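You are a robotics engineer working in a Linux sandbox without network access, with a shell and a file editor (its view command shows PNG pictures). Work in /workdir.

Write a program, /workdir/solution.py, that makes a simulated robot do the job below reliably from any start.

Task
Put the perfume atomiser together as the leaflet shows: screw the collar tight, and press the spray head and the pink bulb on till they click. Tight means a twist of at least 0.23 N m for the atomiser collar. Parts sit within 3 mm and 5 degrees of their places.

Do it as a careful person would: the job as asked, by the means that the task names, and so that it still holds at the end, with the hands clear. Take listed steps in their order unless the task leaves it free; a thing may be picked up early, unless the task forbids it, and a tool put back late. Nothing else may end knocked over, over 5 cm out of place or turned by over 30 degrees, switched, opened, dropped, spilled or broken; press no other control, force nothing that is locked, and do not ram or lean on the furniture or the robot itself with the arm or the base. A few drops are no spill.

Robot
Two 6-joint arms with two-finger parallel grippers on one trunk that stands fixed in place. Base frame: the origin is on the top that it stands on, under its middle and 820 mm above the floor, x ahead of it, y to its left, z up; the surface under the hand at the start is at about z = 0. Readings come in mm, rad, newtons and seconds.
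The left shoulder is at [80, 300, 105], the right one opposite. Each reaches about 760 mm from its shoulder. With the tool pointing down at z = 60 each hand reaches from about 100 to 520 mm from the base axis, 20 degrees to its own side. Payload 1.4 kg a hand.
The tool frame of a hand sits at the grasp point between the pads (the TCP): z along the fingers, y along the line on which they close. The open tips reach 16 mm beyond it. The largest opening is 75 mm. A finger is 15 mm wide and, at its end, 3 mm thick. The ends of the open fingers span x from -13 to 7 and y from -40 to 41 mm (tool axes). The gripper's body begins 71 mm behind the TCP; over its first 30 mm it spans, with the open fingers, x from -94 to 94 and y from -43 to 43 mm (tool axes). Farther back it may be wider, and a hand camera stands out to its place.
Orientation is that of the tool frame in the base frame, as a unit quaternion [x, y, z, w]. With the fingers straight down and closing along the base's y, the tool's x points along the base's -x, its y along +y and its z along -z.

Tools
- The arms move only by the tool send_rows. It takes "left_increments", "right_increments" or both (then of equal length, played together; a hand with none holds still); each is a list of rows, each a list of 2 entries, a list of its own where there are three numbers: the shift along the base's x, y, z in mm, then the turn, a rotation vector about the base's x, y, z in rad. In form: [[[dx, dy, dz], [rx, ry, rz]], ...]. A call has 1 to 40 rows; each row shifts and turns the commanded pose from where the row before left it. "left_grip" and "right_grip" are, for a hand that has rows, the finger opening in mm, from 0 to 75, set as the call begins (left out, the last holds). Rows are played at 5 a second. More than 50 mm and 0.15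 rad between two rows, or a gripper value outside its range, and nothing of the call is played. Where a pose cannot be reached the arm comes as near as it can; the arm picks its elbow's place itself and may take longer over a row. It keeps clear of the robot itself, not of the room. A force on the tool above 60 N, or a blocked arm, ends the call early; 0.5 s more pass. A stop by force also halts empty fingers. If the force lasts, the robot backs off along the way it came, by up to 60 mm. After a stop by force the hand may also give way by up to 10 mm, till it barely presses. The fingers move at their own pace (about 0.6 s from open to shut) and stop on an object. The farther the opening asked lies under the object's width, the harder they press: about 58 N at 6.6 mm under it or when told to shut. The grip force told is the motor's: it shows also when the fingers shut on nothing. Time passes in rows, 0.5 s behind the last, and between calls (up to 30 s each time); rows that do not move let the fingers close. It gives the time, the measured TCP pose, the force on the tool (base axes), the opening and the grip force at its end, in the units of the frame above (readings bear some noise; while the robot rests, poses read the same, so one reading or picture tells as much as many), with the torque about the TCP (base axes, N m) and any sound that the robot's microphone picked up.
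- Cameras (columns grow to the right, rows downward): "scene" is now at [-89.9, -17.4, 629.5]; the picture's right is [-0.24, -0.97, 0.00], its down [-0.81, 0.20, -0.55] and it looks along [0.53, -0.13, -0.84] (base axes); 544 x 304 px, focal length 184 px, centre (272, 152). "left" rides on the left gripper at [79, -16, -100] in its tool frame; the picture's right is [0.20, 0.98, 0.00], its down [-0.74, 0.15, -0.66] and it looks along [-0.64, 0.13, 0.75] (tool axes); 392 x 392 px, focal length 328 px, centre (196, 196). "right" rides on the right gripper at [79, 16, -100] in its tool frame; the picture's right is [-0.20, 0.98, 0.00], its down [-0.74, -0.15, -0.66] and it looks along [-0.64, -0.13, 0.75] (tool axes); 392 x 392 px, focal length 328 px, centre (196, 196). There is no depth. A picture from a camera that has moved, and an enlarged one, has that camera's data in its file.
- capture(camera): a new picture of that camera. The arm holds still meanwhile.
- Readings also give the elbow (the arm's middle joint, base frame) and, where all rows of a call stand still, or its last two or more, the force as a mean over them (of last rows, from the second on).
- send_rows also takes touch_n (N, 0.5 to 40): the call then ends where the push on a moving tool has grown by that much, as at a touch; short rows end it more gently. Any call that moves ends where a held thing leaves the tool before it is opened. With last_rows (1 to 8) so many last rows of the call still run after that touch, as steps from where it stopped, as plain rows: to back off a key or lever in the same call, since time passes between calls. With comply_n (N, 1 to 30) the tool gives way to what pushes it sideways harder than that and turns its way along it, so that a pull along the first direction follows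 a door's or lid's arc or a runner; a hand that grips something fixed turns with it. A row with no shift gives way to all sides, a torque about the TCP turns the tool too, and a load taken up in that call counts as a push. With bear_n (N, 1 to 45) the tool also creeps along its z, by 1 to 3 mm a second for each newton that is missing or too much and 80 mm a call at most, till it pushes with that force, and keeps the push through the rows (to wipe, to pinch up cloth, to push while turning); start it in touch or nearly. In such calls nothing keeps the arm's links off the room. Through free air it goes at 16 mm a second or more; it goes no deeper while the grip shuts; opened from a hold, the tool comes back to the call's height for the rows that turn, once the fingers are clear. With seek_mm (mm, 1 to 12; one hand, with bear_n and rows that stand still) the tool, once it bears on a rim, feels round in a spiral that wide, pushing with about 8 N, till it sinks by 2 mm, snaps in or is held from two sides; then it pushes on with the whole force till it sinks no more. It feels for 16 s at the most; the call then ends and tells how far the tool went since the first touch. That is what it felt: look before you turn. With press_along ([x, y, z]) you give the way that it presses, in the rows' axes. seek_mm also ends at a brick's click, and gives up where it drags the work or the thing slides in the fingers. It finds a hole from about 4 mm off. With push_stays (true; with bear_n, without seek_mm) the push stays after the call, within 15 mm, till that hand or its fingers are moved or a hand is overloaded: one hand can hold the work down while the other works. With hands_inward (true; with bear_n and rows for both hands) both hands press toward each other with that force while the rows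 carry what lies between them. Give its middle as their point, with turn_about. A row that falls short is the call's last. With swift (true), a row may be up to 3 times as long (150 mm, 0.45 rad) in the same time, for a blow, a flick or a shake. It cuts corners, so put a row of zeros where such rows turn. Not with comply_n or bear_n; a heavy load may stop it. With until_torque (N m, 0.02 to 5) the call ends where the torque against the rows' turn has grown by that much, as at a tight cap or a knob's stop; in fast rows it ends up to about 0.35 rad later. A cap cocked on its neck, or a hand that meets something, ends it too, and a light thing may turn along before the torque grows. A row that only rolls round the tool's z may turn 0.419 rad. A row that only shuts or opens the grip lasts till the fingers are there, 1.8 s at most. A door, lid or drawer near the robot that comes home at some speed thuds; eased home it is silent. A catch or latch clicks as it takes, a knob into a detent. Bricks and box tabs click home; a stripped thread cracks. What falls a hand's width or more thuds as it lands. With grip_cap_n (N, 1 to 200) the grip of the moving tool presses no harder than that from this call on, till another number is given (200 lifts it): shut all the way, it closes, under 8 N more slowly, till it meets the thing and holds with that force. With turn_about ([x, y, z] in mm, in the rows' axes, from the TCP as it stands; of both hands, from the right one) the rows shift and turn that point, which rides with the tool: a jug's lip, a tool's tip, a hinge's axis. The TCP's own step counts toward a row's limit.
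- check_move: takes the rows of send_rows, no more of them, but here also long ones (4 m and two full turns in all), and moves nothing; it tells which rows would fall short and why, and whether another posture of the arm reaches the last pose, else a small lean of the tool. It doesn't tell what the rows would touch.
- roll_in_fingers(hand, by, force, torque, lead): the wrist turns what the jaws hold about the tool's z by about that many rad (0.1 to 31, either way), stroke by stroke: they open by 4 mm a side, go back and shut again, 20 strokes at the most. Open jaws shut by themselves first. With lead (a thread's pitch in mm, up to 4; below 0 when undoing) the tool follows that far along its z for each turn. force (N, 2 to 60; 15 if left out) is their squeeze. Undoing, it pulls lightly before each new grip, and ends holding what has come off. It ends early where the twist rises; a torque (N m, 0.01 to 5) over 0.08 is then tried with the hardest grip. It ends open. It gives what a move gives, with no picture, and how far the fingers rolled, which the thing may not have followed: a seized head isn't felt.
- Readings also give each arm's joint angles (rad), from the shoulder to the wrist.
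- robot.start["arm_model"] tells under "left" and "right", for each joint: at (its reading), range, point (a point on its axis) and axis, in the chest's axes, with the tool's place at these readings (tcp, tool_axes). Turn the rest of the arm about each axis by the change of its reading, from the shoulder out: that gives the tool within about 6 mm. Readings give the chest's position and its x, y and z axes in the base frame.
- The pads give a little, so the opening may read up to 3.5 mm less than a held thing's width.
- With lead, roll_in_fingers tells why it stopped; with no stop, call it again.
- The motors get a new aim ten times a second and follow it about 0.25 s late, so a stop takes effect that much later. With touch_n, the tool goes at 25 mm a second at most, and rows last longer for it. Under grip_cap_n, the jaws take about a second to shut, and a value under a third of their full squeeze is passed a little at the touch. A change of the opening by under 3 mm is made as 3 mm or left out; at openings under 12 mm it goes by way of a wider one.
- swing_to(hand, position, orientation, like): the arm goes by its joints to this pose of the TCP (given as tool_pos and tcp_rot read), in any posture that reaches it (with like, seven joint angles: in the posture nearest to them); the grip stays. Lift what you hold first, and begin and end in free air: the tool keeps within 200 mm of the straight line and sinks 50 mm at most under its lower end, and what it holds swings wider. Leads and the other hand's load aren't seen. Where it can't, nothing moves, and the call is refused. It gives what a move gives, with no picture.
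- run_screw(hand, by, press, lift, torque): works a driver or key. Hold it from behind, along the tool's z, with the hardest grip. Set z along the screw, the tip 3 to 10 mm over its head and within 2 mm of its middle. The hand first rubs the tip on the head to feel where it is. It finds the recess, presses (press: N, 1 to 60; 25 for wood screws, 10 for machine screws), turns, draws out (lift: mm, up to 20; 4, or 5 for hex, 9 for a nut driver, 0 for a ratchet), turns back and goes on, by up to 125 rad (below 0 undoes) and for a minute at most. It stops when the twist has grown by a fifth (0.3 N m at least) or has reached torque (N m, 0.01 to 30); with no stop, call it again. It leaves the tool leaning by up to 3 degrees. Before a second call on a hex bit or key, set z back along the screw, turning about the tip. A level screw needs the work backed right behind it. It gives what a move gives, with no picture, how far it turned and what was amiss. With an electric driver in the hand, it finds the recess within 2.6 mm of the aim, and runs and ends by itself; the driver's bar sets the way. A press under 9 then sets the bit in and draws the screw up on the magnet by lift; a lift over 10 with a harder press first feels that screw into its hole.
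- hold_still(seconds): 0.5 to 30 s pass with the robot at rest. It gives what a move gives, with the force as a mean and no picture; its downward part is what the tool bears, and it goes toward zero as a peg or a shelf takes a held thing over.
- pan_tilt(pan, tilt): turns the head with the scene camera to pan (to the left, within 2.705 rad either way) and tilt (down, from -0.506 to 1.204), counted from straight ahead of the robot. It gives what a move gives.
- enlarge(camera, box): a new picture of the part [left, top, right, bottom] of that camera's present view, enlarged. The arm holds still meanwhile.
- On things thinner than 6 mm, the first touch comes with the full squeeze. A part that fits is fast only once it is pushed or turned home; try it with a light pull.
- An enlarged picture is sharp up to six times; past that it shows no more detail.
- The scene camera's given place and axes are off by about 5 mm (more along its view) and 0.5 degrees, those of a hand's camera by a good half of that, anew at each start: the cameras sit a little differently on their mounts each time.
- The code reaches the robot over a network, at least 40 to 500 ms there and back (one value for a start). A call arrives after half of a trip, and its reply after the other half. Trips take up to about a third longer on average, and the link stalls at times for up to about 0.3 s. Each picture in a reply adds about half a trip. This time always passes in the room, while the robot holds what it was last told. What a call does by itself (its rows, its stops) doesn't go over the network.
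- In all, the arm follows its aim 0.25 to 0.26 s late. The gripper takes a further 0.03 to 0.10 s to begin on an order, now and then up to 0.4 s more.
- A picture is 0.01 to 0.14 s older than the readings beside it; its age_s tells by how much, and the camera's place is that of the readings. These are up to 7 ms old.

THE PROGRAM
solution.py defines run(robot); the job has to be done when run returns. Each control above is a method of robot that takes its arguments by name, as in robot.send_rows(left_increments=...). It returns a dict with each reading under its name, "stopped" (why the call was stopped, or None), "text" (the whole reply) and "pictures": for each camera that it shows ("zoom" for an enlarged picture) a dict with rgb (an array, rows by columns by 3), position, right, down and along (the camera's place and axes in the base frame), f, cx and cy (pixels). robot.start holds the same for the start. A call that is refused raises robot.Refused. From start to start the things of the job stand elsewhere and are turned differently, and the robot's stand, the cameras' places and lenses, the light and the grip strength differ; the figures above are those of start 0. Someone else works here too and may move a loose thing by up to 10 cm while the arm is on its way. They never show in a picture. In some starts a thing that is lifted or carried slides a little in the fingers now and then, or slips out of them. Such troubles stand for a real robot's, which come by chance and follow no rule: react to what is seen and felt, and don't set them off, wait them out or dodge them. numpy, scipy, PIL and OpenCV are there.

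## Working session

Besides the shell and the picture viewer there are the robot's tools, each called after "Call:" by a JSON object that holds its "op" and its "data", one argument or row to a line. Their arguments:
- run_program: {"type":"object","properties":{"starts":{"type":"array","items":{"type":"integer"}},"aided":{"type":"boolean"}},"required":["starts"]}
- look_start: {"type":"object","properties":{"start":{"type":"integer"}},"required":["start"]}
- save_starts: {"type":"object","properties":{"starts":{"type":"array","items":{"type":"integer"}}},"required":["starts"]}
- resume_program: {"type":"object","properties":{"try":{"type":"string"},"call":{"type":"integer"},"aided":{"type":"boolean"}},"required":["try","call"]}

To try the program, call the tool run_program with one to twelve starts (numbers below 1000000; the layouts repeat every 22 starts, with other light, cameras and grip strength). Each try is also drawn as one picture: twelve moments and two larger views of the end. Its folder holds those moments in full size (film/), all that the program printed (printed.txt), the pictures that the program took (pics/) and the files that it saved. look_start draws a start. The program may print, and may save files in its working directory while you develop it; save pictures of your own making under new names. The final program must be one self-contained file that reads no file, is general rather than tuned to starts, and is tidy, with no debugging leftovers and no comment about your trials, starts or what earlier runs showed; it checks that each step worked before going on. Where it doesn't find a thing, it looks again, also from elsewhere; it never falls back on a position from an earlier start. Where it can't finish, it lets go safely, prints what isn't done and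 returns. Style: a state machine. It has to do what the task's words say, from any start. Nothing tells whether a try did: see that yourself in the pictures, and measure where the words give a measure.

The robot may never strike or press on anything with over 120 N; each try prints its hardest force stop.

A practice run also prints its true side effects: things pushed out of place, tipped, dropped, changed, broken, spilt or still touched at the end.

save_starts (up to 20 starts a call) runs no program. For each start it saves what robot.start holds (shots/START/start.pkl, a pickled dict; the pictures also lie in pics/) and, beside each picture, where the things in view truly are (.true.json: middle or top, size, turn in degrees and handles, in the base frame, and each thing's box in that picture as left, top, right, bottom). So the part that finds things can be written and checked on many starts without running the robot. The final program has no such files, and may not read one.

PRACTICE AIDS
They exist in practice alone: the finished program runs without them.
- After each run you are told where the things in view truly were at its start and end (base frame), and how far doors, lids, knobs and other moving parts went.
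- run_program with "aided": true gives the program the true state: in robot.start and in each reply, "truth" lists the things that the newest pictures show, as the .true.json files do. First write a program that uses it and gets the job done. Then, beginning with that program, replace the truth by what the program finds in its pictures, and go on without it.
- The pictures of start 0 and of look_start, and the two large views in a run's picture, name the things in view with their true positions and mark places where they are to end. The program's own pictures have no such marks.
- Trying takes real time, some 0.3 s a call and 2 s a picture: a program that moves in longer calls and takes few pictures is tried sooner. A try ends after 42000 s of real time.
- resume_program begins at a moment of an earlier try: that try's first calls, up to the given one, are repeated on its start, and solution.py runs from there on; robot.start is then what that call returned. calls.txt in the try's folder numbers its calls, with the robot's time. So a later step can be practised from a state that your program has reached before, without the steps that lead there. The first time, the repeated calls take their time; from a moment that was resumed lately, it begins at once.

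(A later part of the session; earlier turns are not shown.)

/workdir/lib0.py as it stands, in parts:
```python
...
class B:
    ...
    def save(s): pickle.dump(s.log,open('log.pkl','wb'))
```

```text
truly, at the end (base frame, mm): cut glass flacon middle [325.0, -101.0, 37.0], turned -34.0 degrees; dip tube middle [325.0, -101.0, 60.0], turned 39.0 degrees; atomiser collar middle [325.0, -101.0, 75.0], turned 88.0 degrees; spray head middle [322.0, -106.0, 104.0], turned -35.0 degrees; atomiser bulb middle [325.0, -101.0, 136.0], turned -56.0 degrees; curling wand switch middle [285.0, -392.0, 36.0], turned to -0.0 degrees (shut 0.0, open 50.0); curling wand middle [289.0, -492.0, 9.0], turned -91.0 degrees; rechargeable cell middle [390.0, -395.0, 0.0], turned -71.0 degrees; lavender oil bottle pump middle [396.0, -579.0, 148.0], slid to -0.0 (shut 0.0, open 14.0); lavender oil bottle middle [403.0, -579.0, 58.0], turned -91.0 degrees; sprung minus contact middle [514.0, -405.0, 15.0], slid to -0.0 (shut 0.0, open 4.0); hair dryer middle [354.0, 367.0, 27.0], turned -91.0 degrees; diffuser button middle [466.0, -564.0, 12.0], slid to -0.0 (shut 0.0, open 3.0); battery charger middle [527.0, -405.0, 5.0], turned -91.0 degrees; roller heater lid middle [542.0, 350.0, 93.0], turned to -0.0 degrees (shut 0.0, open 95.0); curling wand cord middle [550.0, -312.0, 40.0]
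truly, parts that move: roller heater switch turns from 0 (shut) to 50 (open) degrees: -0 at the start, -0 to -0 on the way, -0 at the end; hair dryer switch turns from 0 (shut) to 50 (open) degrees: -0 at the start, -0 to -0 on the way, -0 at the end; roller heater lid turns from 0 (shut) to 95 (open) degrees: -0 at the start, -0 to -0 on the way, -0 at the end; curling wand switch turns from 0 (shut) to 50 (open) degrees: -0 at the start, -0 to -0 on the way, -0 at the end; wide middle drawer slides from 0 (shut) to 240 (open) mm: 0 at the start, 0 to 0 on the way, 0 at the end; wax heat dial turns from 0 (shut) to 140 (open) degrees: 0 at the start, 0 to 0 on the way, 0 at the end; sprung minus contact slides from 0 (shut) to 4 (open) mm: -0 at the start, -0 to -0 on the way, -0 at the end; oil diffuser lid turns from 0 (shut) to 100 (open) degrees: -0 at the start, -0 to -0 on the way, -0 at the end
The atomiser is put together.

start 324: the program ran to its end; ended at 872 s after 435 calls; force stops 0; side effects: none; picture: runs/054_start324/film.png
truly, at the start (base frame, mm): cut glass flacon middle [333.0, -180.0, 40.0], turned 163.0 degrees; atomiser collar middle [339.0, -349.0, 11.0], turned -41.0 degrees; atomiser bulb middle [228.0, -481.0, 39.0], turned -100.0 degrees; nail lamp middle [472.0, -345.0, 46.0], turned -100.0 degrees; atomiser leaflet middle [417.0, 488.0, 126.0], turned -101.0 degrees; atomiser parts board middle [260.0, -337.0, 28.0], turned -100.0 degrees; wax heat dial middle [414.0, -121.0, 33.0], turned to 0.0 degrees (shut 0.0, open 140.0); wax warmer middle [501.0, -137.0, 31.0], turned -101.0 degrees; nail lamp cord middle [603.0, -290.0, 74.0]; curling wand cord middle [445.0, -571.0, 42.0]; toothbrush charger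 plug middle [579.0, -497.0, 253.0], turned -100.0 degrees; hot roller middle [408.0, 216.0, 23.0], turned 80.0 degrees; wax warmer cord middle [640.0, -91.0, 76.0]; cleaner start button middle [497.0, 291.0, 18.0], slid to -0.0 (shut 0.0, open 3.0); hair dryer middle [368.0, 131.0, 29.0], turned -100.0 degrees; wax warmer plug middle [652.0, -104.0, 253.0], turned -100.0 degrees
truly, at the end (base frame, mm): cut glass flacon middle [334.0, -185.0, 40.0], turned -51.0 degrees; dip tube middle [333.0, -186.0, 63.0], turned -71.0 degrees; atomiser collar middle [334.0, -185.0, 78.0], turned 9.0 degrees; spray head middle [328.0, -190.0, 108.0], turned -51.0 degrees; atomiser bulb middle [333.0, -186.0, 141.0], turned -25.0 degrees; atomiser parts board middle [260.0, -337.0, 28.0], turned -100.0 degrees; nail lamp button middle [482.0, -403.0, 102.0], slid to -0.0 (shut 0.0, open 3.0); nail lamp middle [472.0, -345.0, 46.0], turned -100.0 degrees; curling wand switch middle [170.0, -605.0, 37.0], turned to -0.0 degrees (shut 0.0, open 50.0); curling wand cord middle [445.0, -571.0, 42.0]; rechargeable cell middle [273.0, -625.0, 1.0], turned -80.0 degrees; toothbrush charger middle [464.0, -527.0, 10.0], turned -101.0 degrees; atomiser leaflet middle [417.0, 488.0, 126.0], turned -101.0 degrees; toothbrush charger cord middle [567.0, -482.0, 78.0]; curling wand middle [156.0, -704.0, 11.0], turned -100.0 degrees; wax heat dial middle [414.0, -121.0, 33.0], turned to 0.0 degrees (shut 0.0, open 140.0)
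truly, parts that move: wax heat dial turns from 0 (shut) to 140 (open) degrees: 0 at the start, 0 to 0 on the way, 0 at the end; cleaner start button slides from 0 (shut) to 3 (open) mm: -0 at the start, -0 to -0 on the way, -0 at the end; ultrasonic cleaner lid turns from 0 (shut) to 100 (open) degrees: -0 at the start, -0 to -0 on the way, -0 at the end; hair dryer switch turns from 0 (shut) to 50 (open) degrees: -0 at the start, -0 to -0 on the way, -0 at the end; roller heater switch turns from 0 (shut) to 50 (open) degrees: -0 at the start, -0 to -0 on the way, -0 at the end; roller heater lid turns from 0 (shut) to 95 (open) degrees: -0 at the start, -0 to -0 on the way, -0 at the end; curling wand switch turns from 0 (shut) to 50 (open) degrees: -0 at the start, -0 to -0 on the way, -0 at the end; nail lamp button slides from 0 (shut) to 3 (open) mm: -0 at the start, -0 to -0 on the way, -0 at the end
The atomiser is put together.

start 325: the program ran to its end; ended at 714 s after 363 calls; force stops 0; side effects: none; picture: runs/054_start325/film.png
truly, at the start (base frame, mm): cut glass flacon middle [280.0, -99.0, 39.0], turned 1.0 degrees; atomiser collar middle [270.0, -336.0, 12.0], turned -98.0 degrees; spray head middle [211.0, -327.0, 27.0], turned -98.0 degrees; atomiser bulb middle [233.0, -395.0, 38.0], turned -98.0 degrees; hot roller middle [361.0, 308.0, 25.0], turned 87.0 degrees; nail lamp button middle [513.0, -297.0, 104.0], slid to -0.0 (shut 0.0, open 3.0); cleaner start button middle [440.0, 394.0, 20.0], slid to -0.0 (shut 0.0, open 3.0); hair dryer middle [331.0, 219.0, 31.0], turned -93.0 degrees; nail lamp middle [496.0, -241.0, 48.0], turned -93.0 degrees; roller heater lid middle [519.0, 194.0, 97.0], turned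 to -0.0 degrees (shut 0.0, open 95.0); ultrasonic cleaner lid middle [514.0, 439.0, 94.0], turned to -0.0 degrees (shut 0.0, open 100.0); roller heater middle [520.0, 194.0, 30.0], turned -93.0 degrees; atomiser parts board middle [257.0, -258.0, 28.0], turned -98.0 degrees; hair dryer cord middle [575.0, 337.0, 51.0]; ultrasonic cleaner middle [510.0, 440.0, 43.0], turned -93.0 degrees; toothbrush charger middle [511.0, -422.0, 12.0], turned -93.0 degrees
truly, at the end (base frame, mm): cut glass flacon middle [276.0, -126.0, 39.0], turned -30.0 degrees; dip tube middle [276.0, -126.0, 61.0], turned 159.0 degrees; atomiser collar middle [276.0, -126.0, 75.0], turned -174.0 degrees; spray head middle [273.0, -131.0, 103.0], turned -28.0 degrees; atomiser bulb middle [275.0, -126.0, 133.0], turned 0.0 degrees; curling wand switch middle [229.0, -536.0, 40.0], turned to -0.0 degrees (shut 0.0, open 50.0); atomiser parts board middle [258.0, -259.0, 28.0], turned -98.0 degrees; rechargeable cell middle [334.0, -543.0, 4.0], turned -73.0 degrees; curling wand middle [228.0, -636.0, 14.0], turned -93.0 degrees; nail lamp button middle [513.0, -297.0, 104.0], slid to -0.0 (shut 0.0, open 3.0); curling wand cord middle [498.0, -468.0, 44.0]; toothbrush charger middle [511.0, -422.0, 12.0], turned -93.0 degrees; sprung minus contact middle [458.0, -559.0, 19.0], slid to -0.0 (shut 0.0, open 4.0); nail lamp middle [496.0, -241.0, 48.0], turned -93.0 degrees; battery charger middle [471.0, -560.0, 9.0], turned -93.0 degrees; hair dryer middle [331.0, 219.0, 31.0], turned -93.0 degrees
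truly, parts that move: nail lamp button slides from 0 (shut) to 3 (open) mm: -0 at the start, -0 to -0 on the way, -0 at the end; cleaner start button slides from 0 (shut) to 3 (open) mm: -0 at the start, -0 to -0 on the way, -0 at the end; roller heater lid turns from 0 (shut) to 95 (open) degrees: -0 at the start, -0 to -0 on the way, -0 at the end; ultrasonic cleaner lid turns from 0 (shut) to 100 (open) degrees: -0 at the start, -0 to -0 on the way, -0 at the end; roller heater switch turns from 0 (shut) to 50 (open) degrees: -0 at the start, -0 to -0 on the way, -0 at the end; curling wand switch turns from 0 (shut) to 50 (open) degrees: -0 at the start, -0 to -0 on the way, -0 at the end; wax heat dial turns from 0 (shut) to 140 (open) degrees: 0 at the start, 0 to 0 on the way, 0 at the end; hair dryer switch turns from 0 (shut) to 50 (open) degrees: -0 at the start, -0 to -0 on the way, -0 at the end
The atomiser is put together.

start 326: the program ran to its end; ended at 909 s after 440 calls; force stops 0; side effects: none; picture: runs/054_start326/film.png
truly, at the start (base frame, mm): cut glass flacon middle [329.0, -49.0, 41.0], turned -94.0 degrees; atomiser collar middle [252.0, -85.0, 12.0], turned 137.0 degrees; atomiser bulb middle [316.0, -366.0, 40.0], turned -83.0 degrees; roller heater lid middle [469.0, 274.0, 96.0], turned to -0.0 degrees (shut 0.0, open 95.0); roller heater middle [469.0, 274.0, 30.0], turned -81.0 degrees; roller heater switch middle [411.0, 189.0, 23.0], turned to -0.0 degrees (shut 0.0, open 50.0); hot roller middle [290.0, 352.0, 25.0], turned 99.0 degrees; atomiser parts board middle [304.0, -219.0, 29.0], turned -83.0 degrees; hair dryer cord middle [494.0, 426.0, 50.0]; hair dryer middle [280.0, 260.0,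 30.0], turned -81.0 degrees; roller heater cord middle [573.0, 365.0, 76.0]; curling wand cord middle [585.0, -378.0, 44.0]; ultrasonic cleaner lid middle [413.0, 513.0, 94.0], turned to -0.0 degrees (shut 0.0, open 100.0); toothbrush charger middle [588.0, -330.0, 12.0], turned -81.0 degrees; rechargeable cell middle [441.0, -486.0, 3.0], turned -61.0 degrees; nail lamp middle [536.0, -156.0, 47.0], turned -81.0 degrees
truly, at the end (base frame, mm): cut glass flacon middle [315.0, -60.0, 41.0], turned -32.0 degrees; dip tube middle [315.0, -60.0, 64.0], turned -20.0 degrees; atomiser collar middle [315.0, -60.0, 80.0], turned -117.0 degrees; spray head middle [312.0, -65.0, 110.0], turned -32.0 degrees; atomiser bulb middle [315.0, -59.0, 142.0], turned -26.0 degrees; curling wand switch middle [337.0, -501.0, 39.0], turned to -0.0 degrees (shut 0.0, open 50.0); atomiser parts board middle [304.0, -218.0, 29.0], turned -83.0 degrees; curling wand middle [357.0, -599.0, 13.0], turned -81.0 degrees; rechargeable cell middle [441.0, -486.0, 3.0], turned -61.0 degrees; roller heater plug middle [590.0, 358.0, 255.0], turned -81.0 degrees; hair dryer plug middle [578.0, 437.0, 255.0], turned -81.0 degrees; roller heater lid middle [469.0, 274.0, 96.0], turned to -0.0 degrees (shut 0.0, open 95.0); ultrasonic cleaner lid middle [413.0, 513.0, 94.0], turned to -0.0 degrees (shut 0.0, open 100.0); hot roller middle [290.0, 352.0, 25.0], turned 99.0 degrees; hair dryer middle [280.0, 260.0, 30.0], turned -81.0 degrees; roller drawer middle [138.0, -458.0, -127.0], slid to 0.0 (shut 0.0, open 240.0)
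truly, parts that move: roller heater lid turns from 0 (shut) to 95 (open) degrees: -0 at the start, -0 to -0 on the way, -0 at the end; roller heater switch turns from 0 (shut) to 50 (open) degrees: -0 at the start, -0 to -0 on the way, -0 at the end; ultrasonic cleaner lid turns from 0 (shut) to 100 (open) degrees: -0 at the start, -0 to -0 on the way, -0 at the end; wax heat dial turns from 0 (shut) to 140 (open) degrees: 0 at the start, 0 to 0 on the way, 0 at the end; curling wand switch turns from 0 (shut) to 50 (open) degrees: -0 at the start, -0 to -0 on the way, -0 at the end; hair dryer switch turns from 0 (shut) to 50 (open) degrees: -0 at the start, -0 to -0 on the way, -0 at the end; cleaner start button slides from 0 (shut) to 3 (open) mm: -0 at the start, -0 to -0 on the way, -0 at the end; roller drawer slides from 0 (shut) to 240 (open) mm: 0 at the start, 0 to 0 on the way, 0 at the end
The atomiser is put together.

start 327: the program ran to its end; ended at 812 s after 381 calls; force stops 0; side effects: none; picture: runs/054_start327/film.png
truly, at the start (base frame, mm): cut glass flacon middle [310.0, -28.0, 47.0], turned -97.0 degrees; atomiser collar middle [386.0, -121.0, 17.0], turned -64.0 degrees; atomiser bulb middle [327.0, -206.0, 45.0], turned -81.0 degrees; rechargeable cell middle [420.0, -323.0, 7.0], turned -62.0 degrees; roller heater switch middle [396.0, 352.0, 27.0], turned to -0.0 degrees (shut 0.0, open 50.0); wax heat dial middle [391.0, 200.0, 39.0], turned to 0.0 degrees (shut 0.0, open 140.0); wax warmer middle [478.0, 212.0, 36.0], turned -82.0 degrees; roller heater lid middle [455.0, 436.0, 100.0], turned to -0.0 degrees (shut 0.0, open 95.0); curling wand middle [335.0, -435.0, 17.0], turned -82.0 degrees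; sprung minus contact middle [544.0, -314.0, 23.0], slid to -0.0 (shut 0.0, open 4.0); roller heater middle [455.0, 436.0, 34.0], turned -82.0 degrees; battery charger middle [557.0, -312.0, 13.0], turned -82.0 degrees; curling wand cord middle [565.0, -216.0, 48.0]; wax warmer cord middle [595.0, 301.0, 82.0]; lavender oil bottle pump middle [455.0, -503.0, 156.0], slid to -0.0 (shut 0.0, open 14.0); lavender oil bottle middle [461.0, -503.0, 65.0], turned -82.0 degrees
truly, at the end (base frame, mm): cut glass flacon middle [267.0, -42.0, 47.0], turned -8.0 degrees; dip tube middle [267.0, -43.0, 70.0], turned -116.0 degrees; atomiser collar middle [267.0, -42.0, 86.0], turned -127.0 degrees; spray head middle [266.0, -49.0, 117.0], turned -9.0 degrees; atomiser bulb middle [267.0, -42.0, 150.0], turned -49.0 degrees; curling wand switch middle [315.0, -337.0, 43.0], turned to -0.0 degrees (shut 0.0, open 50.0); curling wand middle [335.0, -435.0, 17.0], turned -82.0 degrees; lavender oil bottle pump middle [455.0, -503.0, 156.0], slid to -0.0 (shut 0.0, open 14.0); rechargeable cell middle [420.0, -323.0, 7.0], turned -62.0 degrees; lavender oil bottle middle [461.0, -503.0, 65.0], turned -82.0 degrees; rose face cloth middle [155.0, -601.0, 1.0], its own corners [[284.0, -719.0, 2.0], [275.0, -480.0, 2.0], [34.0, -487.0, 2.0], [43.0, -726.0, 2.0]], 100% lying open; roller heater lid middle [455.0, 436.0, 100.0], turned to -0.0 degrees (shut 0.0, open 95.0); diffuser button middle [521.0, -479.0, 20.0], slid to -0.0 (shut 0.0, open 3.0); wax warmer plug middle [610.0, 292.0, 259.0], turned -82.0 degrees; hair dryer middle [266.0, 424.0, 34.0], turned -82.0 degrees; sprung minus contact middle [544.0, -314.0, 23.0], slid to -0.0 (shut 0.0, open 4.0)
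truly, parts that move: roller heater switch turns from 0 (shut) to 50 (open) degrees: -0 at the start, -0 to -0 on the way, -0 at the end; wax heat dial turns from 0 (shut) to 140 (open) degrees: 0 at the start, 0 to 0 on the way, 0 at the end; roller heater lid turns from 0 (shut) to 95 (open) degrees: -0 at the start, -0 to -0 on the way, -0 at the end; sprung minus contact slides from 0 (shut) to 4 (open) mm: -0 at the start, -0 to -0 on the way, -0 at the end; lavender oil bottle pump slides from 0 (shut) to 14 (open) mm: -0 at the start, -0 to -0 on the way, -0 at the end; curling wand switch turns from 0 (shut) to 50 (open) degrees: -0 at the start, -0 to -0 on the way, -0 at the end; hair dryer switch turns from 0 (shut) to 50 (open) degrees: -0 at the start, -0 to -0 on the way, -0 at the end; nail lamp button slides from 0 (shut) to 3 (open) mm: -0 at the start, -0 to -0 on the way, -0 at the end
The atomiser is put together.

start 328: the program ran to its end; ended at 827 s after 413 calls; force stops 0; side effects: none; picture: runs/054_start328/film.png
truly, at the start (base frame, mm): atomiser collar middle [353.0, -256.0, 10.0], turned 111.0 degrees; spray head middle [257.0, -288.0, 26.0], turned -96.0 degrees; atomiser bulb middle [282.0, -356.0, 37.0], turned -96.0 degrees; hair dryer switch middle [365.0, 305.0, 41.0], turned to -0.0 degrees (shut 0.0, open 50.0); hot roller middle [372.0, 362.0, 24.0], turned 90.0 degrees; hair dryer middle [348.0, 272.0, 30.0], turned -90.0 degrees; roller heater lid middle [537.0, 258.0, 95.0], turned to -0.0 degrees (shut 0.0, open 95.0); roller heater switch middle [468.0, 183.0, 22.0], turned to -0.0 degrees (shut 0.0, open 50.0); roller heater middle [538.0, 258.0, 29.0], turned -90.0 degrees; atomiser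 parts board middle [302.0, -216.0, 27.0], turned -96.0 degrees; nail lamp button middle [562.0, -232.0, 103.0], slid to -0.0 (shut 0.0, open 3.0); cleaner start button middle [445.0, 452.0, 19.0], slid to -0.0 (shut 0.0, open 3.0); curling wand cord middle [558.0, -403.0, 43.0]; toothbrush charger middle [568.0, -357.0, 11.0], turned -90.0 degrees; nail lamp middle [541.0, -177.0, 46.0], turned -90.0 degrees; hair dryer cord middle [584.0, 405.0, 49.0]
truly, at the end (base frame, mm): cut glass flacon middle [321.0, -72.0, 39.0], turned -166.0 degrees; dip tube middle [321.0, -73.0, 61.0], turned -136.0 degrees; atomiser collar middle [321.0, -72.0, 75.0], turned 92.0 degrees; spray head middle [319.0, -67.0, 104.0], turned -166.0 degrees; atomiser bulb middle [320.0, -72.0, 135.0], turned -34.0 degrees; curling wand switch middle [294.0, -489.0, 38.0], turned to -0.0 degrees (shut 0.0, open 50.0); curling wand middle [300.0, -589.0, 12.0], turned -90.0 degrees; rechargeable cell middle [399.0, -489.0, 2.0], turned -70.0 degrees; atomiser parts board middle [302.0, -216.0, 27.0], turned -96.0 degrees; hair dryer middle [348.0, 272.0, 30.0], turned -90.0 degrees; lavender oil bottle pump middle [409.0, -673.0, 151.0], slid to -0.0 (shut 0.0, open 14.0); roller heater lid middle [537.0, 258.0, 95.0], turned to -0.0 degrees (shut 0.0, open 95.0); sprung minus contact middle [524.0, -497.0, 18.0], slid to -0.0 (shut 0.0, open 4.0); roller drawer middle [104.0, -418.0, -128.0], slid to 0.0 (shut 0.0, open 240.0); curling wand cord middle [558.0, -403.0, 43.0]; lavender oil bottle middle [416.0, -673.0, 60.0], turned -90.0 degrees
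truly, parts that move: hair dryer switch turns from 0 (shut) to 50 (open) degrees: -0 at the start, -0 to -0 on the way, -0 at the end; roller heater lid turns from 0 (shut) to 95 (open) degrees: -0 at the start, -0 to -0 on the way, -0 at the end; roller heater switch turns from 0 (shut) to 50 (open) degrees: -0 at the start, -0 to -0 on the way, -0 at the end; nail lamp button slides from 0 (shut) to 3 (open) mm: -0 at the start, -0 to -0 on the way, -0 at the end; cleaner start button slides from 0 (shut) to 3 (open) mm: -0 at the start, -0 to -0 on the way, -0 at the end; ultrasonic cleaner lid turns from 0 (shut) to 100 (open) degrees: -0 at the start, -0 to -0 on the way, -0 at the end; wax heat dial turns from 0 (shut) to 140 (open) degrees: 0 at the start, 0 to 0 on the way, 0 at the end; curling wand switch turns from 0 (shut) to 50 (open) degrees: -0 at the start, -0 to -0 on the way, -0 at the end
The atomiser is put together.

start 329: the program ran to its end; ended at 649 s after 335 calls; force stops 0; side effects: none; picture: runs/054_start329/film.png
truly, at the start (base frame, mm): cut glass flacon middle [345.0, -168.0, 40.0], turned 93.0 degrees; dip tube middle [331.0, -62.0, 47.0], turned -99.0 degrees; atomiser collar middle [226.0, -69.0, 12.0], turned -58.0 degrees; spray head middle [245.0, -210.0, 27.0], turned -99.0 degrees; atomiser bulb middle [267.0, -280.0, 39.0], turned -99.0 degrees; hair dryer switch middle [403.0, 370.0, 42.0], turned to -0.0 degrees (shut 0.0, open 50.0); hair dryer middle [381.0, 340.0, 30.0], turned -99.0 degrees; curling wand cord middle [481.0, -360.0, 44.0]; roller heater switch middle [485.0, 233.0, 23.0], turned to -0.0 degrees (shut 0.0, open 50.0); toothbrush charger middle [498.0, -315.0, 12.0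], turned -99.0 degrees; hot roller middle [419.0, 425.0, 25.0], turned 81.0 degrees; roller heater lid middle [565.0, 297.0, 96.0], turned to -0.0 degrees (shut 0.0, open 95.0); sprung minus contact middle [432.0, -447.0, 19.0], slid to -0.0 (shut 0.0, open 4.0); roller heater middle [566.0, 297.0, 30.0], turned -99.0 degrees; battery charger middle [445.0, -449.0, 9.0], turned -99.0 degrees; toothbrush charger cord middle [599.0, -267.0, 79.0]
truly, at the end (base frame, mm): cut glass flacon middle [250.0, -132.0, 40.0], turned -30.0 degrees; dip tube middle [250.0, -131.0, 62.0], turned 137.0 degrees; atomiser collar middle [250.0, -132.0, 77.0], turned -21.0 degrees; spray head middle [247.0, -137.0, 106.0], turned -30.0 degrees; atomiser bulb middle [250.0, -131.0, 137.0], turned -46.0 degrees; curling wand switch middle [207.0, -402.0, 39.0], turned to -0.0 degrees (shut 0.0, open 50.0); curling wand middle [197.0, -502.0, 13.0], turned -99.0 degrees; rechargeable cell middle [311.0, -419.0, 3.0], turned -79.0 degrees; lavender oil bottle pump middle [291.0, -602.0, 152.0], slid to -0.0 (shut 0.0, open 14.0); lavender oil bottle middle [297.0, -603.0, 61.0], turned -99.0 degrees; sprung minus contact middle [432.0, -447.0, 19.0], slid to -0.0 (shut 0.0, open 4.0); battery charger middle [445.0, -449.0, 9.0], turned -99.0 degrees; curling wand cord middle [481.0, -360.0, 44.0]; oil diffuser lid middle [433.0, -609.0, 103.0], turned to -0.0 degrees (shut 0.0, open 100.0); hair dryer middle [381.0, 340.0, 30.0], turned -99.0 degrees; hair dryer switch middle [403.0, 370.0, 42.0], turned to -0.0 degrees (shut 0.0, open 50.0)
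truly, parts that move: hair dryer switch turns from 0 (shut) to 50 (open) degrees: -0 at the start, -0 to -0 on the way, -0 at the end; roller heater switch turns from 0 (shut) to 50 (open) degrees: -0 at the start, -0 to -0 on the way, -0 at the end; roller heater lid turns from 0 (shut) to 95 (open) degrees: -0 at the start, -0 to -0 on the way, -0 at the end; sprung minus contact slides from 0 (shut) to 4 (open) mm: -0 at the start, -0 to -0 on the way, -0 at the end; wax heat dial turns from 0 (shut) to 140 (open) degrees: 0 at the start, 0 to 0 on the way, 0 at the end; cleaner start button slides from 0 (shut) to 3 (open) mm: -0 at the start, -0 to -0 on the way, -0 at the end; curling wand switch turns from 0 (shut) to 50 (open) degrees: -0 at the start, -0 to -0 on the way, -0 at the end; lavender oil bottle pump slides from 0 (shut) to 14 (open) mm: -0 at the start, -0 to -0 on the way, -0 at the end
The atomiser is put together.

start 337: the program ran to its end; ended at 845 s after 374 calls; force stops 0; side effects: none; picture: runs/054_start337/film.png
truly, at the start (base frame, mm): cut glass flacon middle [270.0, -40.0, 40.0], turned 62.0 degrees; dip tube middle [339.0, 59.0, 47.0], turned -80.0 degrees; atomiser collar middle [393.0, 37.0, 10.0], turned 165.0 degrees; atomiser bulb middle [349.0, -179.0, 38.0], turned -80.0 degrees; curling wand switch middle [338.0, -329.0, 36.0], turned to -0.0 degrees (shut 0.0, open 50.0); wax heat dial middle [395.0, 210.0, 32.0], turned to 0.0 degrees (shut 0.0, open 140.0); roller heater switch middle [395.0, 363.0, 20.0], turned to -0.0 degrees (shut 0.0, open 50.0); rechargeable cell middle [442.0, -311.0, 0.0], turned -60.0 degrees; wax warmer middle [482.0, 226.0, 30.0], turned -80.0 degrees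; curling wand middle [360.0, -426.0, 10.0], turned -80.0 degrees; roller heater lid middle [450.0, 449.0, 94.0], turned to -0.0 degrees (shut 0.0, open 95.0); sprung minus contact middle [566.0, -298.0, 16.0], slid to -0.0 (shut 0.0, open 4.0); roller heater middle [451.0, 449.0, 27.0], turned -80.0 degrees; wax warmer cord middle [595.0, 318.0, 75.0]; battery charger middle [578.0, -295.0, 6.0], turned -80.0 degrees; curling wand cord middle [583.0, -200.0, 41.0]
truly, at the end (base frame, mm): cut glass flacon middle [271.0, -38.0, 40.0], turned -20.0 degrees; dip tube middle [271.0, -38.0, 63.0], turned 175.0 degrees; atomiser collar middle [271.0, -38.0, 79.0], turned -85.0 degrees; spray head middle [269.0, -44.0, 109.0], turned -20.0 degrees; atomiser bulb middle [271.0, -38.0, 142.0], turned -53.0 degrees; curling wand switch middle [338.0, -329.0, 36.0], turned to -0.0 degrees (shut 0.0, open 50.0); curling wand middle [360.0, -426.0, 10.0], turned -80.0 degrees; lavender oil bottle pump middle [482.0, -491.0, 149.0], slid to -0.0 (shut 0.0, open 14.0); rechargeable cell middle [442.0, -311.0, 0.0], turned -60.0 degrees; rose face cloth middle [187.0, -598.0, -5.0], its own corners [[320.0, -712.0, -5.0], [303.0, -473.0, -5.0], [61.0, -489.0, -5.0], [79.0, -727.0, -5.0]], 100% lying open; lavender oil bottle middle [489.0, -489.0, 59.0], turned -80.0 degrees; roller heater lid middle [450.0, 449.0, 94.0], turned to -0.0 degrees (shut 0.0, open 95.0); roller heater plug middle [570.0, 536.0, 252.0], turned -80.0 degrees; hair dryer middle [262.0, 430.0, 28.0], turned -80.0 degrees; wax heat dial middle [395.0, 210.0, 32.0], turned to 0.0 degrees (shut 0.0, open 140.0); sprung minus contact middle [566.0, -298.0, 16.0], slid to -0.0 (shut 0.0, open 4.0)
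truly, parts that move: curling wand switch turns from 0 (shut) to 50 (open) degrees: -0 at the start, -0 to -0 on the way, -0 at the end; wax heat dial turns from 0 (shut) to 140 (open) degrees: 0 at the start, 0 to 0 on the way, 0 at the end; roller heater switch turns from 0 (shut) to 50 (open) degrees: -0 at the start, -0 to -0 on the way, -0 at the end; roller heater lid turns from 0 (shut) to 95 (open) degrees: -0 at the start, -0 to -0 on the way, -0 at the end; sprung minus contact slides from 0 (shut) to 4 (open) mm: -0 at the start, -0 to -0 on the way, -0 at the end; nail lamp button slides from 0 (shut) to 3 (open) mm: -0 at the start, -0 to -0 on the way, -0 at the end; hair dryer switch turns from 0 (shut) to 50 (open) degrees: -0 at the start, -0 to -0 on the way, -0 at the end; diffuser button slides from 0 (shut) to 3 (open) mm: -0 at the start, -0 to -0 on the way, -0 at the end
The atomiser is put together.

start 335: the program ran to its end; ended at 940 s after 417 calls; force stops 0; side effects: none; picture: runs/054_start335/film.png
truly, at the start (base frame, mm): cut glass flacon middle [285.0, -150.0, 35.0], turned -9.0 degrees; spray head middle [256.0, -230.0, 22.0], turned -97.0 degrees; atomiser bulb middle [279.0, -298.0, 34.0], turned -97.0 degrees; hair dryer switch middle [397.0, 359.0, 38.0], turned to -0.0 degrees (shut 0.0, open 50.0); hair dryer middle [378.0, 327.0, 27.0], turned -95.0 degrees; hot roller middle [409.0, 415.0, 21.0], turned 85.0 degrees; curling wand cord middle [526.0, -364.0, 40.0]; roller heater lid middle [565.0, 297.0, 92.0], turned to -0.0 degrees (shut 0.0, open 95.0); toothbrush charger middle [540.0, -318.0, 8.0], turned -95.0 degrees; roller heater middle [565.0, 297.0, 26.0], turned -95.0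 degrees; atomiser parts board middle [302.0, -160.0, 24.0], turned -97.0 degrees; sprung minus contact middle [483.0, -454.0, 15.0], slid to -0.0 (shut 0.0, open 4.0); battery charger middle [496.0, -455.0, 5.0], turned -95.0 degrees; nail lamp middle [529.0, -137.0, 43.0], turned -95.0 degrees; wax heat dial middle [449.0, 81.0, 31.0], turned to 0.0 degrees (shut 0.0, open 140.0); toothbrush charger cord middle [637.0, -263.0, 76.0]
truly, at the end (base frame, mm): cut glass flacon middle [282.0, -153.0, 35.0], turned -69.0 degrees; dip tube middle [282.0, -153.0, 57.0], turned -160.0 degrees; atomiser collar middle [282.0, -153.0, 71.0], turned 20.0 degrees; spray head middle [276.0, -155.0, 99.0], turned -69.0 degrees; atomiser bulb middle [282.0, -153.0, 130.0], turned -45.0 degrees; curling wand switch middle [255.0, -425.0, 35.0], turned to -0.0 degrees (shut 0.0, open 50.0); curling wand middle [252.0, -525.0, 9.0], turned -95.0 degrees; rechargeable cell middle [360.0, -435.0, -1.0], turned -75.0 degrees; lavender oil bottle pump middle [353.0, -619.0, 148.0], slid to -0.0 (shut 0.0, open 14.0); lavender oil bottle middle [359.0, -619.0, 57.0], turned -95.0 degrees; atomiser parts board middle [298.0, -161.0, 24.0], turned -96.0 degrees; battery charger middle [496.0, -455.0, 5.0], turned -95.0 degrees; hair dryer middle [378.0, 327.0, 27.0], turned -95.0 degrees; curling wand cord middle [526.0, -364.0, 40.0]; diffuser button middle [423.0, -610.0, 12.0], slid to -0.0 (shut 0.0, open 3.0); hot roller middle [409.0, 415.0, 21.0], turned 85.0 degrees
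truly, parts that move: hair dryer switch turns from 0 (shut) to 50 (open) degrees: -0 at the start, -0 to -0 on the way, -0 at the end; roller heater lid turns from 0 (shut) to 95 (open) degrees: -0 at the start, -0 to -0 on the way, -0 at the end; sprung minus contact slides from 0 (shut) to 4 (open) mm: -0 at the start, -0 to -0 on the way, -0 at the end; wax heat dial turns from 0 (shut) to 140 (open) degrees: 0 at the start, 0 to 0 on the way, 0 at the end; curling wand switch turns from 0 (shut) to 50 (open) degrees: -0 at the start, -0 to -0 on the way, -0 at the end; roller heater switch turns from 0 (shut) to 50 (open) degrees: -0 at the start, -0 to -0 on the way, -0 at the end; nail lamp button slides from 0 (shut) to 3 (open) mm: -0 at the start, -0 to -0 on the way, -0 at the end; lavender oil bottle pump slides from 0 (shut) to 14 (open) mm: -0 at the start, -0 to -0 on the way, -0 at the end
The atomiser is put together.
```

```bash
cd /workdir && md5sum solution.py old/final_B.py && wc -l solution.py && ls runs | tail -15 && ls runs/054_start335 && cat runs/054_start335/printed.txt | tail -40
```

```text
ce33ce7be955f7a7bd048beded43d32c  solution.py
ce33ce7be955f7a7bd048beded43d32c  old/final_B.py
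2207 solution.py
053_start235
053_start315
053_start319
054_start320
054_start321
054_start322
054_start323
054_start324
054_start325
054_start326
054_start327
054_start328
054_start329
054_start335
054_start337
calls.txt
film
film.png
pics
printed.txt
solution.py
The atomiser is put together.
```

View /workdir/runs/054_start335/film.png

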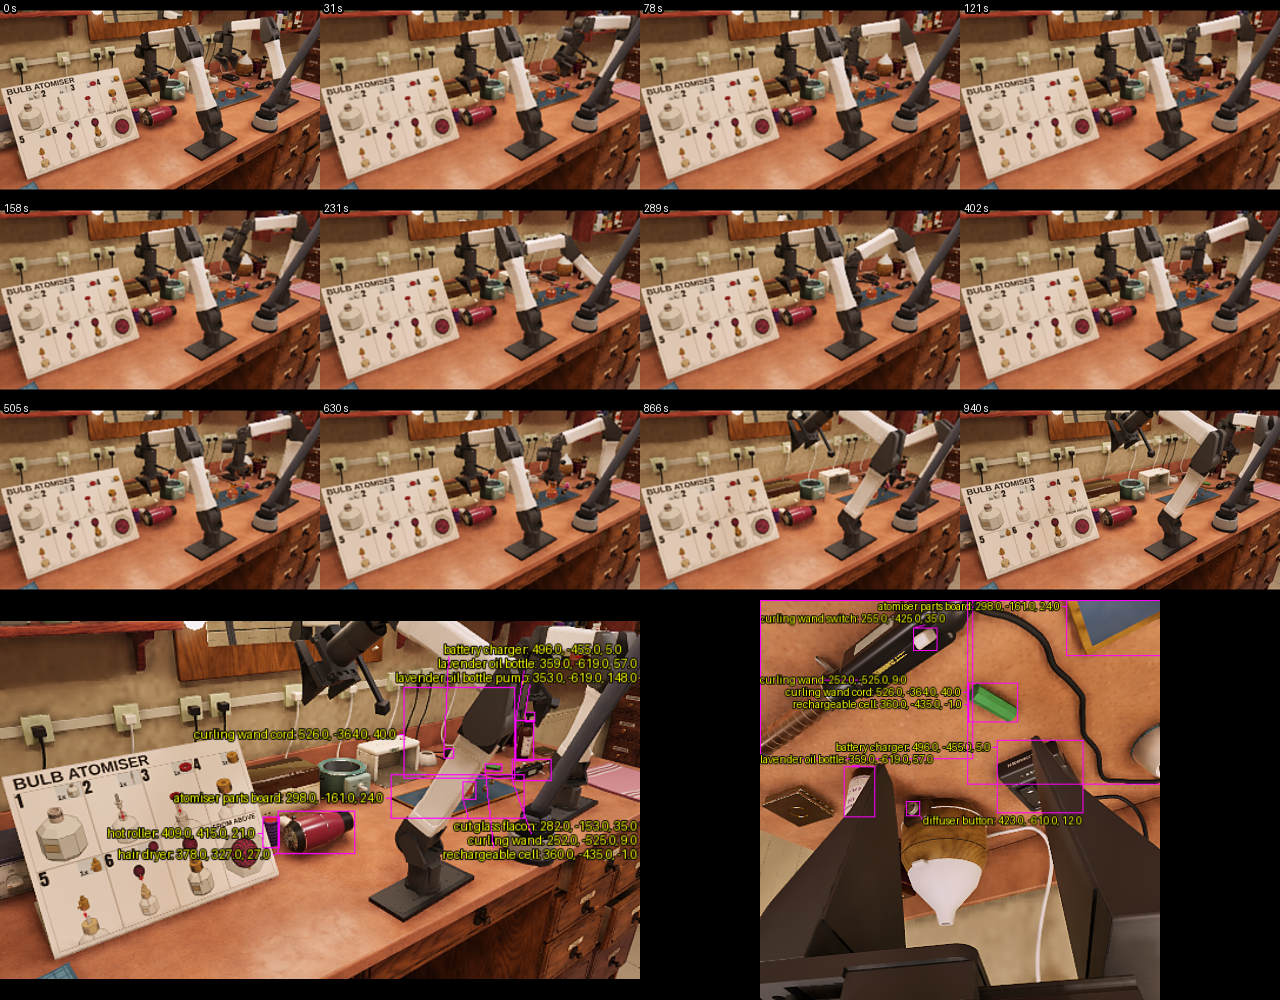

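```bash
cd /workdir && for d in runs/054_start*; do echo $d $(ls $d/pics/*.png | tail -3 | xargs -n1 basename) "| $(cat $d/printed.txt | tr '\n' ' ')" $(md5sum < $d/solution.py | cut -c1-8); done
python3 - <<'E'
import glob
from PIL import Image, ImageDraw
ds=sorted(glob.glob('/workdir/runs/054_start*'))
W=330
im=Image.new('RGB',(4*W,3*W))
for i,d in enumerate(ds):
    p=sorted(glob.glob(d+'/pics/*.png'))[-1]
    t=Image.open(p).convert('RGB'); t.thumbnail((W,W))
    ImageDraw.Draw(t).text((4,4),d.split('_')[-1]+' '+p.split('/')[-1],fill=(255,255,0))
    im.paste(t,((i%4)*W,(i//4)*W))
im.save('/workdir/v/last054.png')
E
grep -nE "open\(|pickle|truth|imwrite|\.save\(|np\.load|#D" solution.py | head
```

```text
runs/054_start320 355_zoom.png 362_zoom.png 381_zoom.png | The atomiser is put together.  ce33ce7b
runs/054_start321 395_zoom.png 400_zoom.png 411_zoom.png | The atomiser is put together.  ce33ce7b
runs/054_start322 496_zoom.png 504_zoom.png 515_zoom.png | The atomiser is put together.  ce33ce7b
runs/054_start323 421_zoom.png 429_zoom.png 445_zoom.png | The atomiser is put together.  ce33ce7b
runs/054_start324 464_zoom.png 470_zoom.png 480_zoom.png | The atomiser is put together.  ce33ce7b
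runs/054_start325 382_zoom.png 389_zoom.png 408_zoom.png | The atomiser is put together.  ce33ce7b
runs/054_start326 467_zoom.png 473_zoom.png 488_zoom.png | The atomiser is put together.  ce33ce7b
runs/054_start327 407_zoom.png 413_zoom.png 428_zoom.png | The atomiser is put together.  ce33ce7b
runs/054_start328 436_zoom.png 446_zoom.png 459_zoom.png | The atomiser is put together.  ce33ce7b
runs/054_start329 350_zoom.png 356_zoom.png 376_zoom.png | The atomiser is put together.  ce33ce7b
runs/054_start335 442_zoom.png 447_zoom.png 465_zoom.png | The atomiser is put together.  ce33ce7b
runs/054_start337 390_zoom.png 403_zoom.png 422_zoom.png | The atomiser is put together.  ce33ce7b
```

View /workdir/v/last054.png

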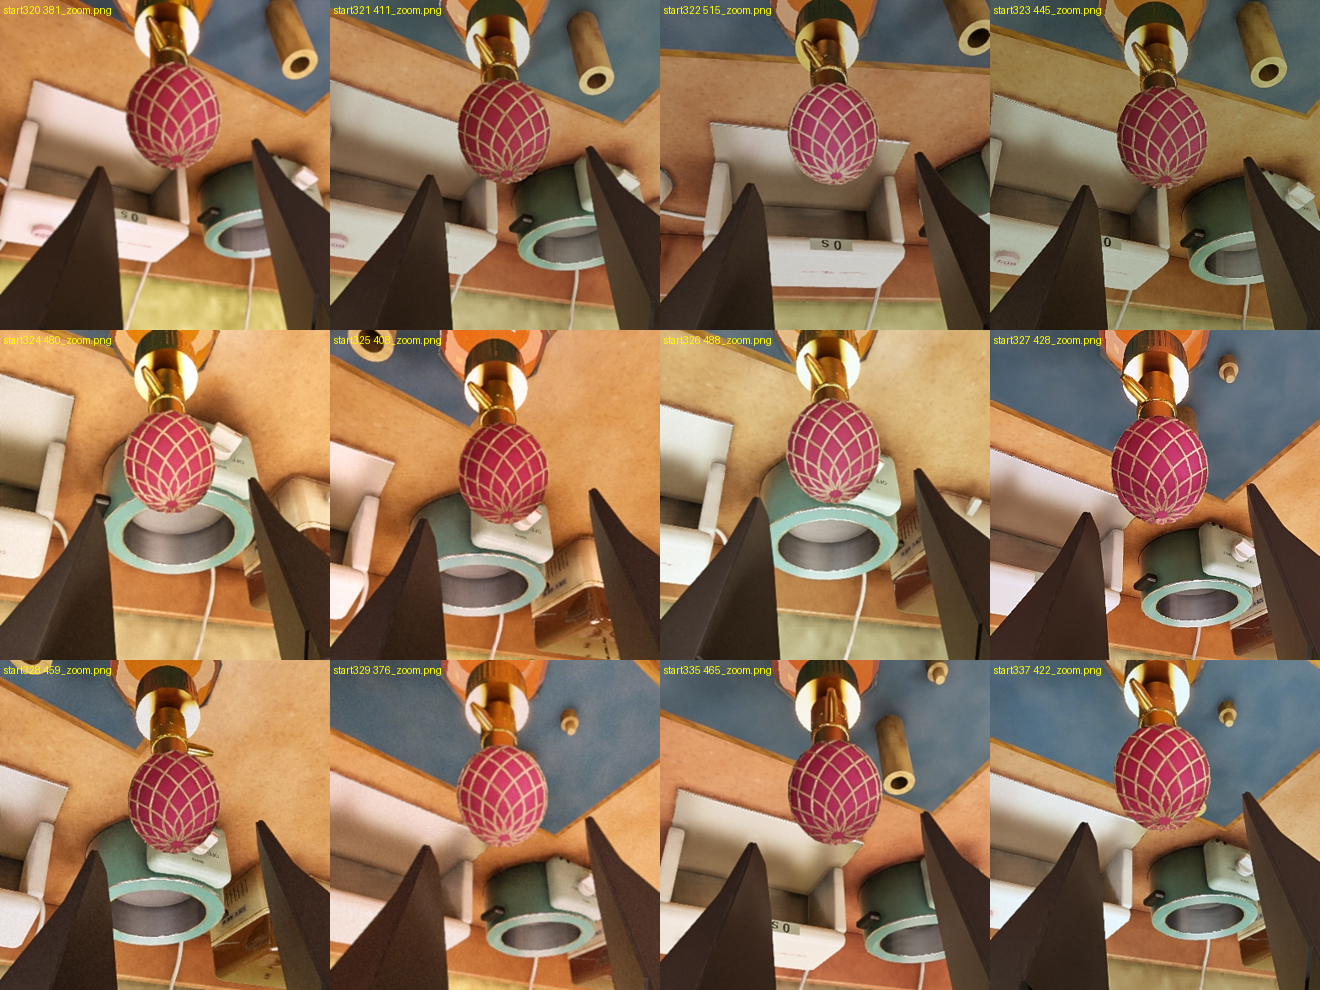

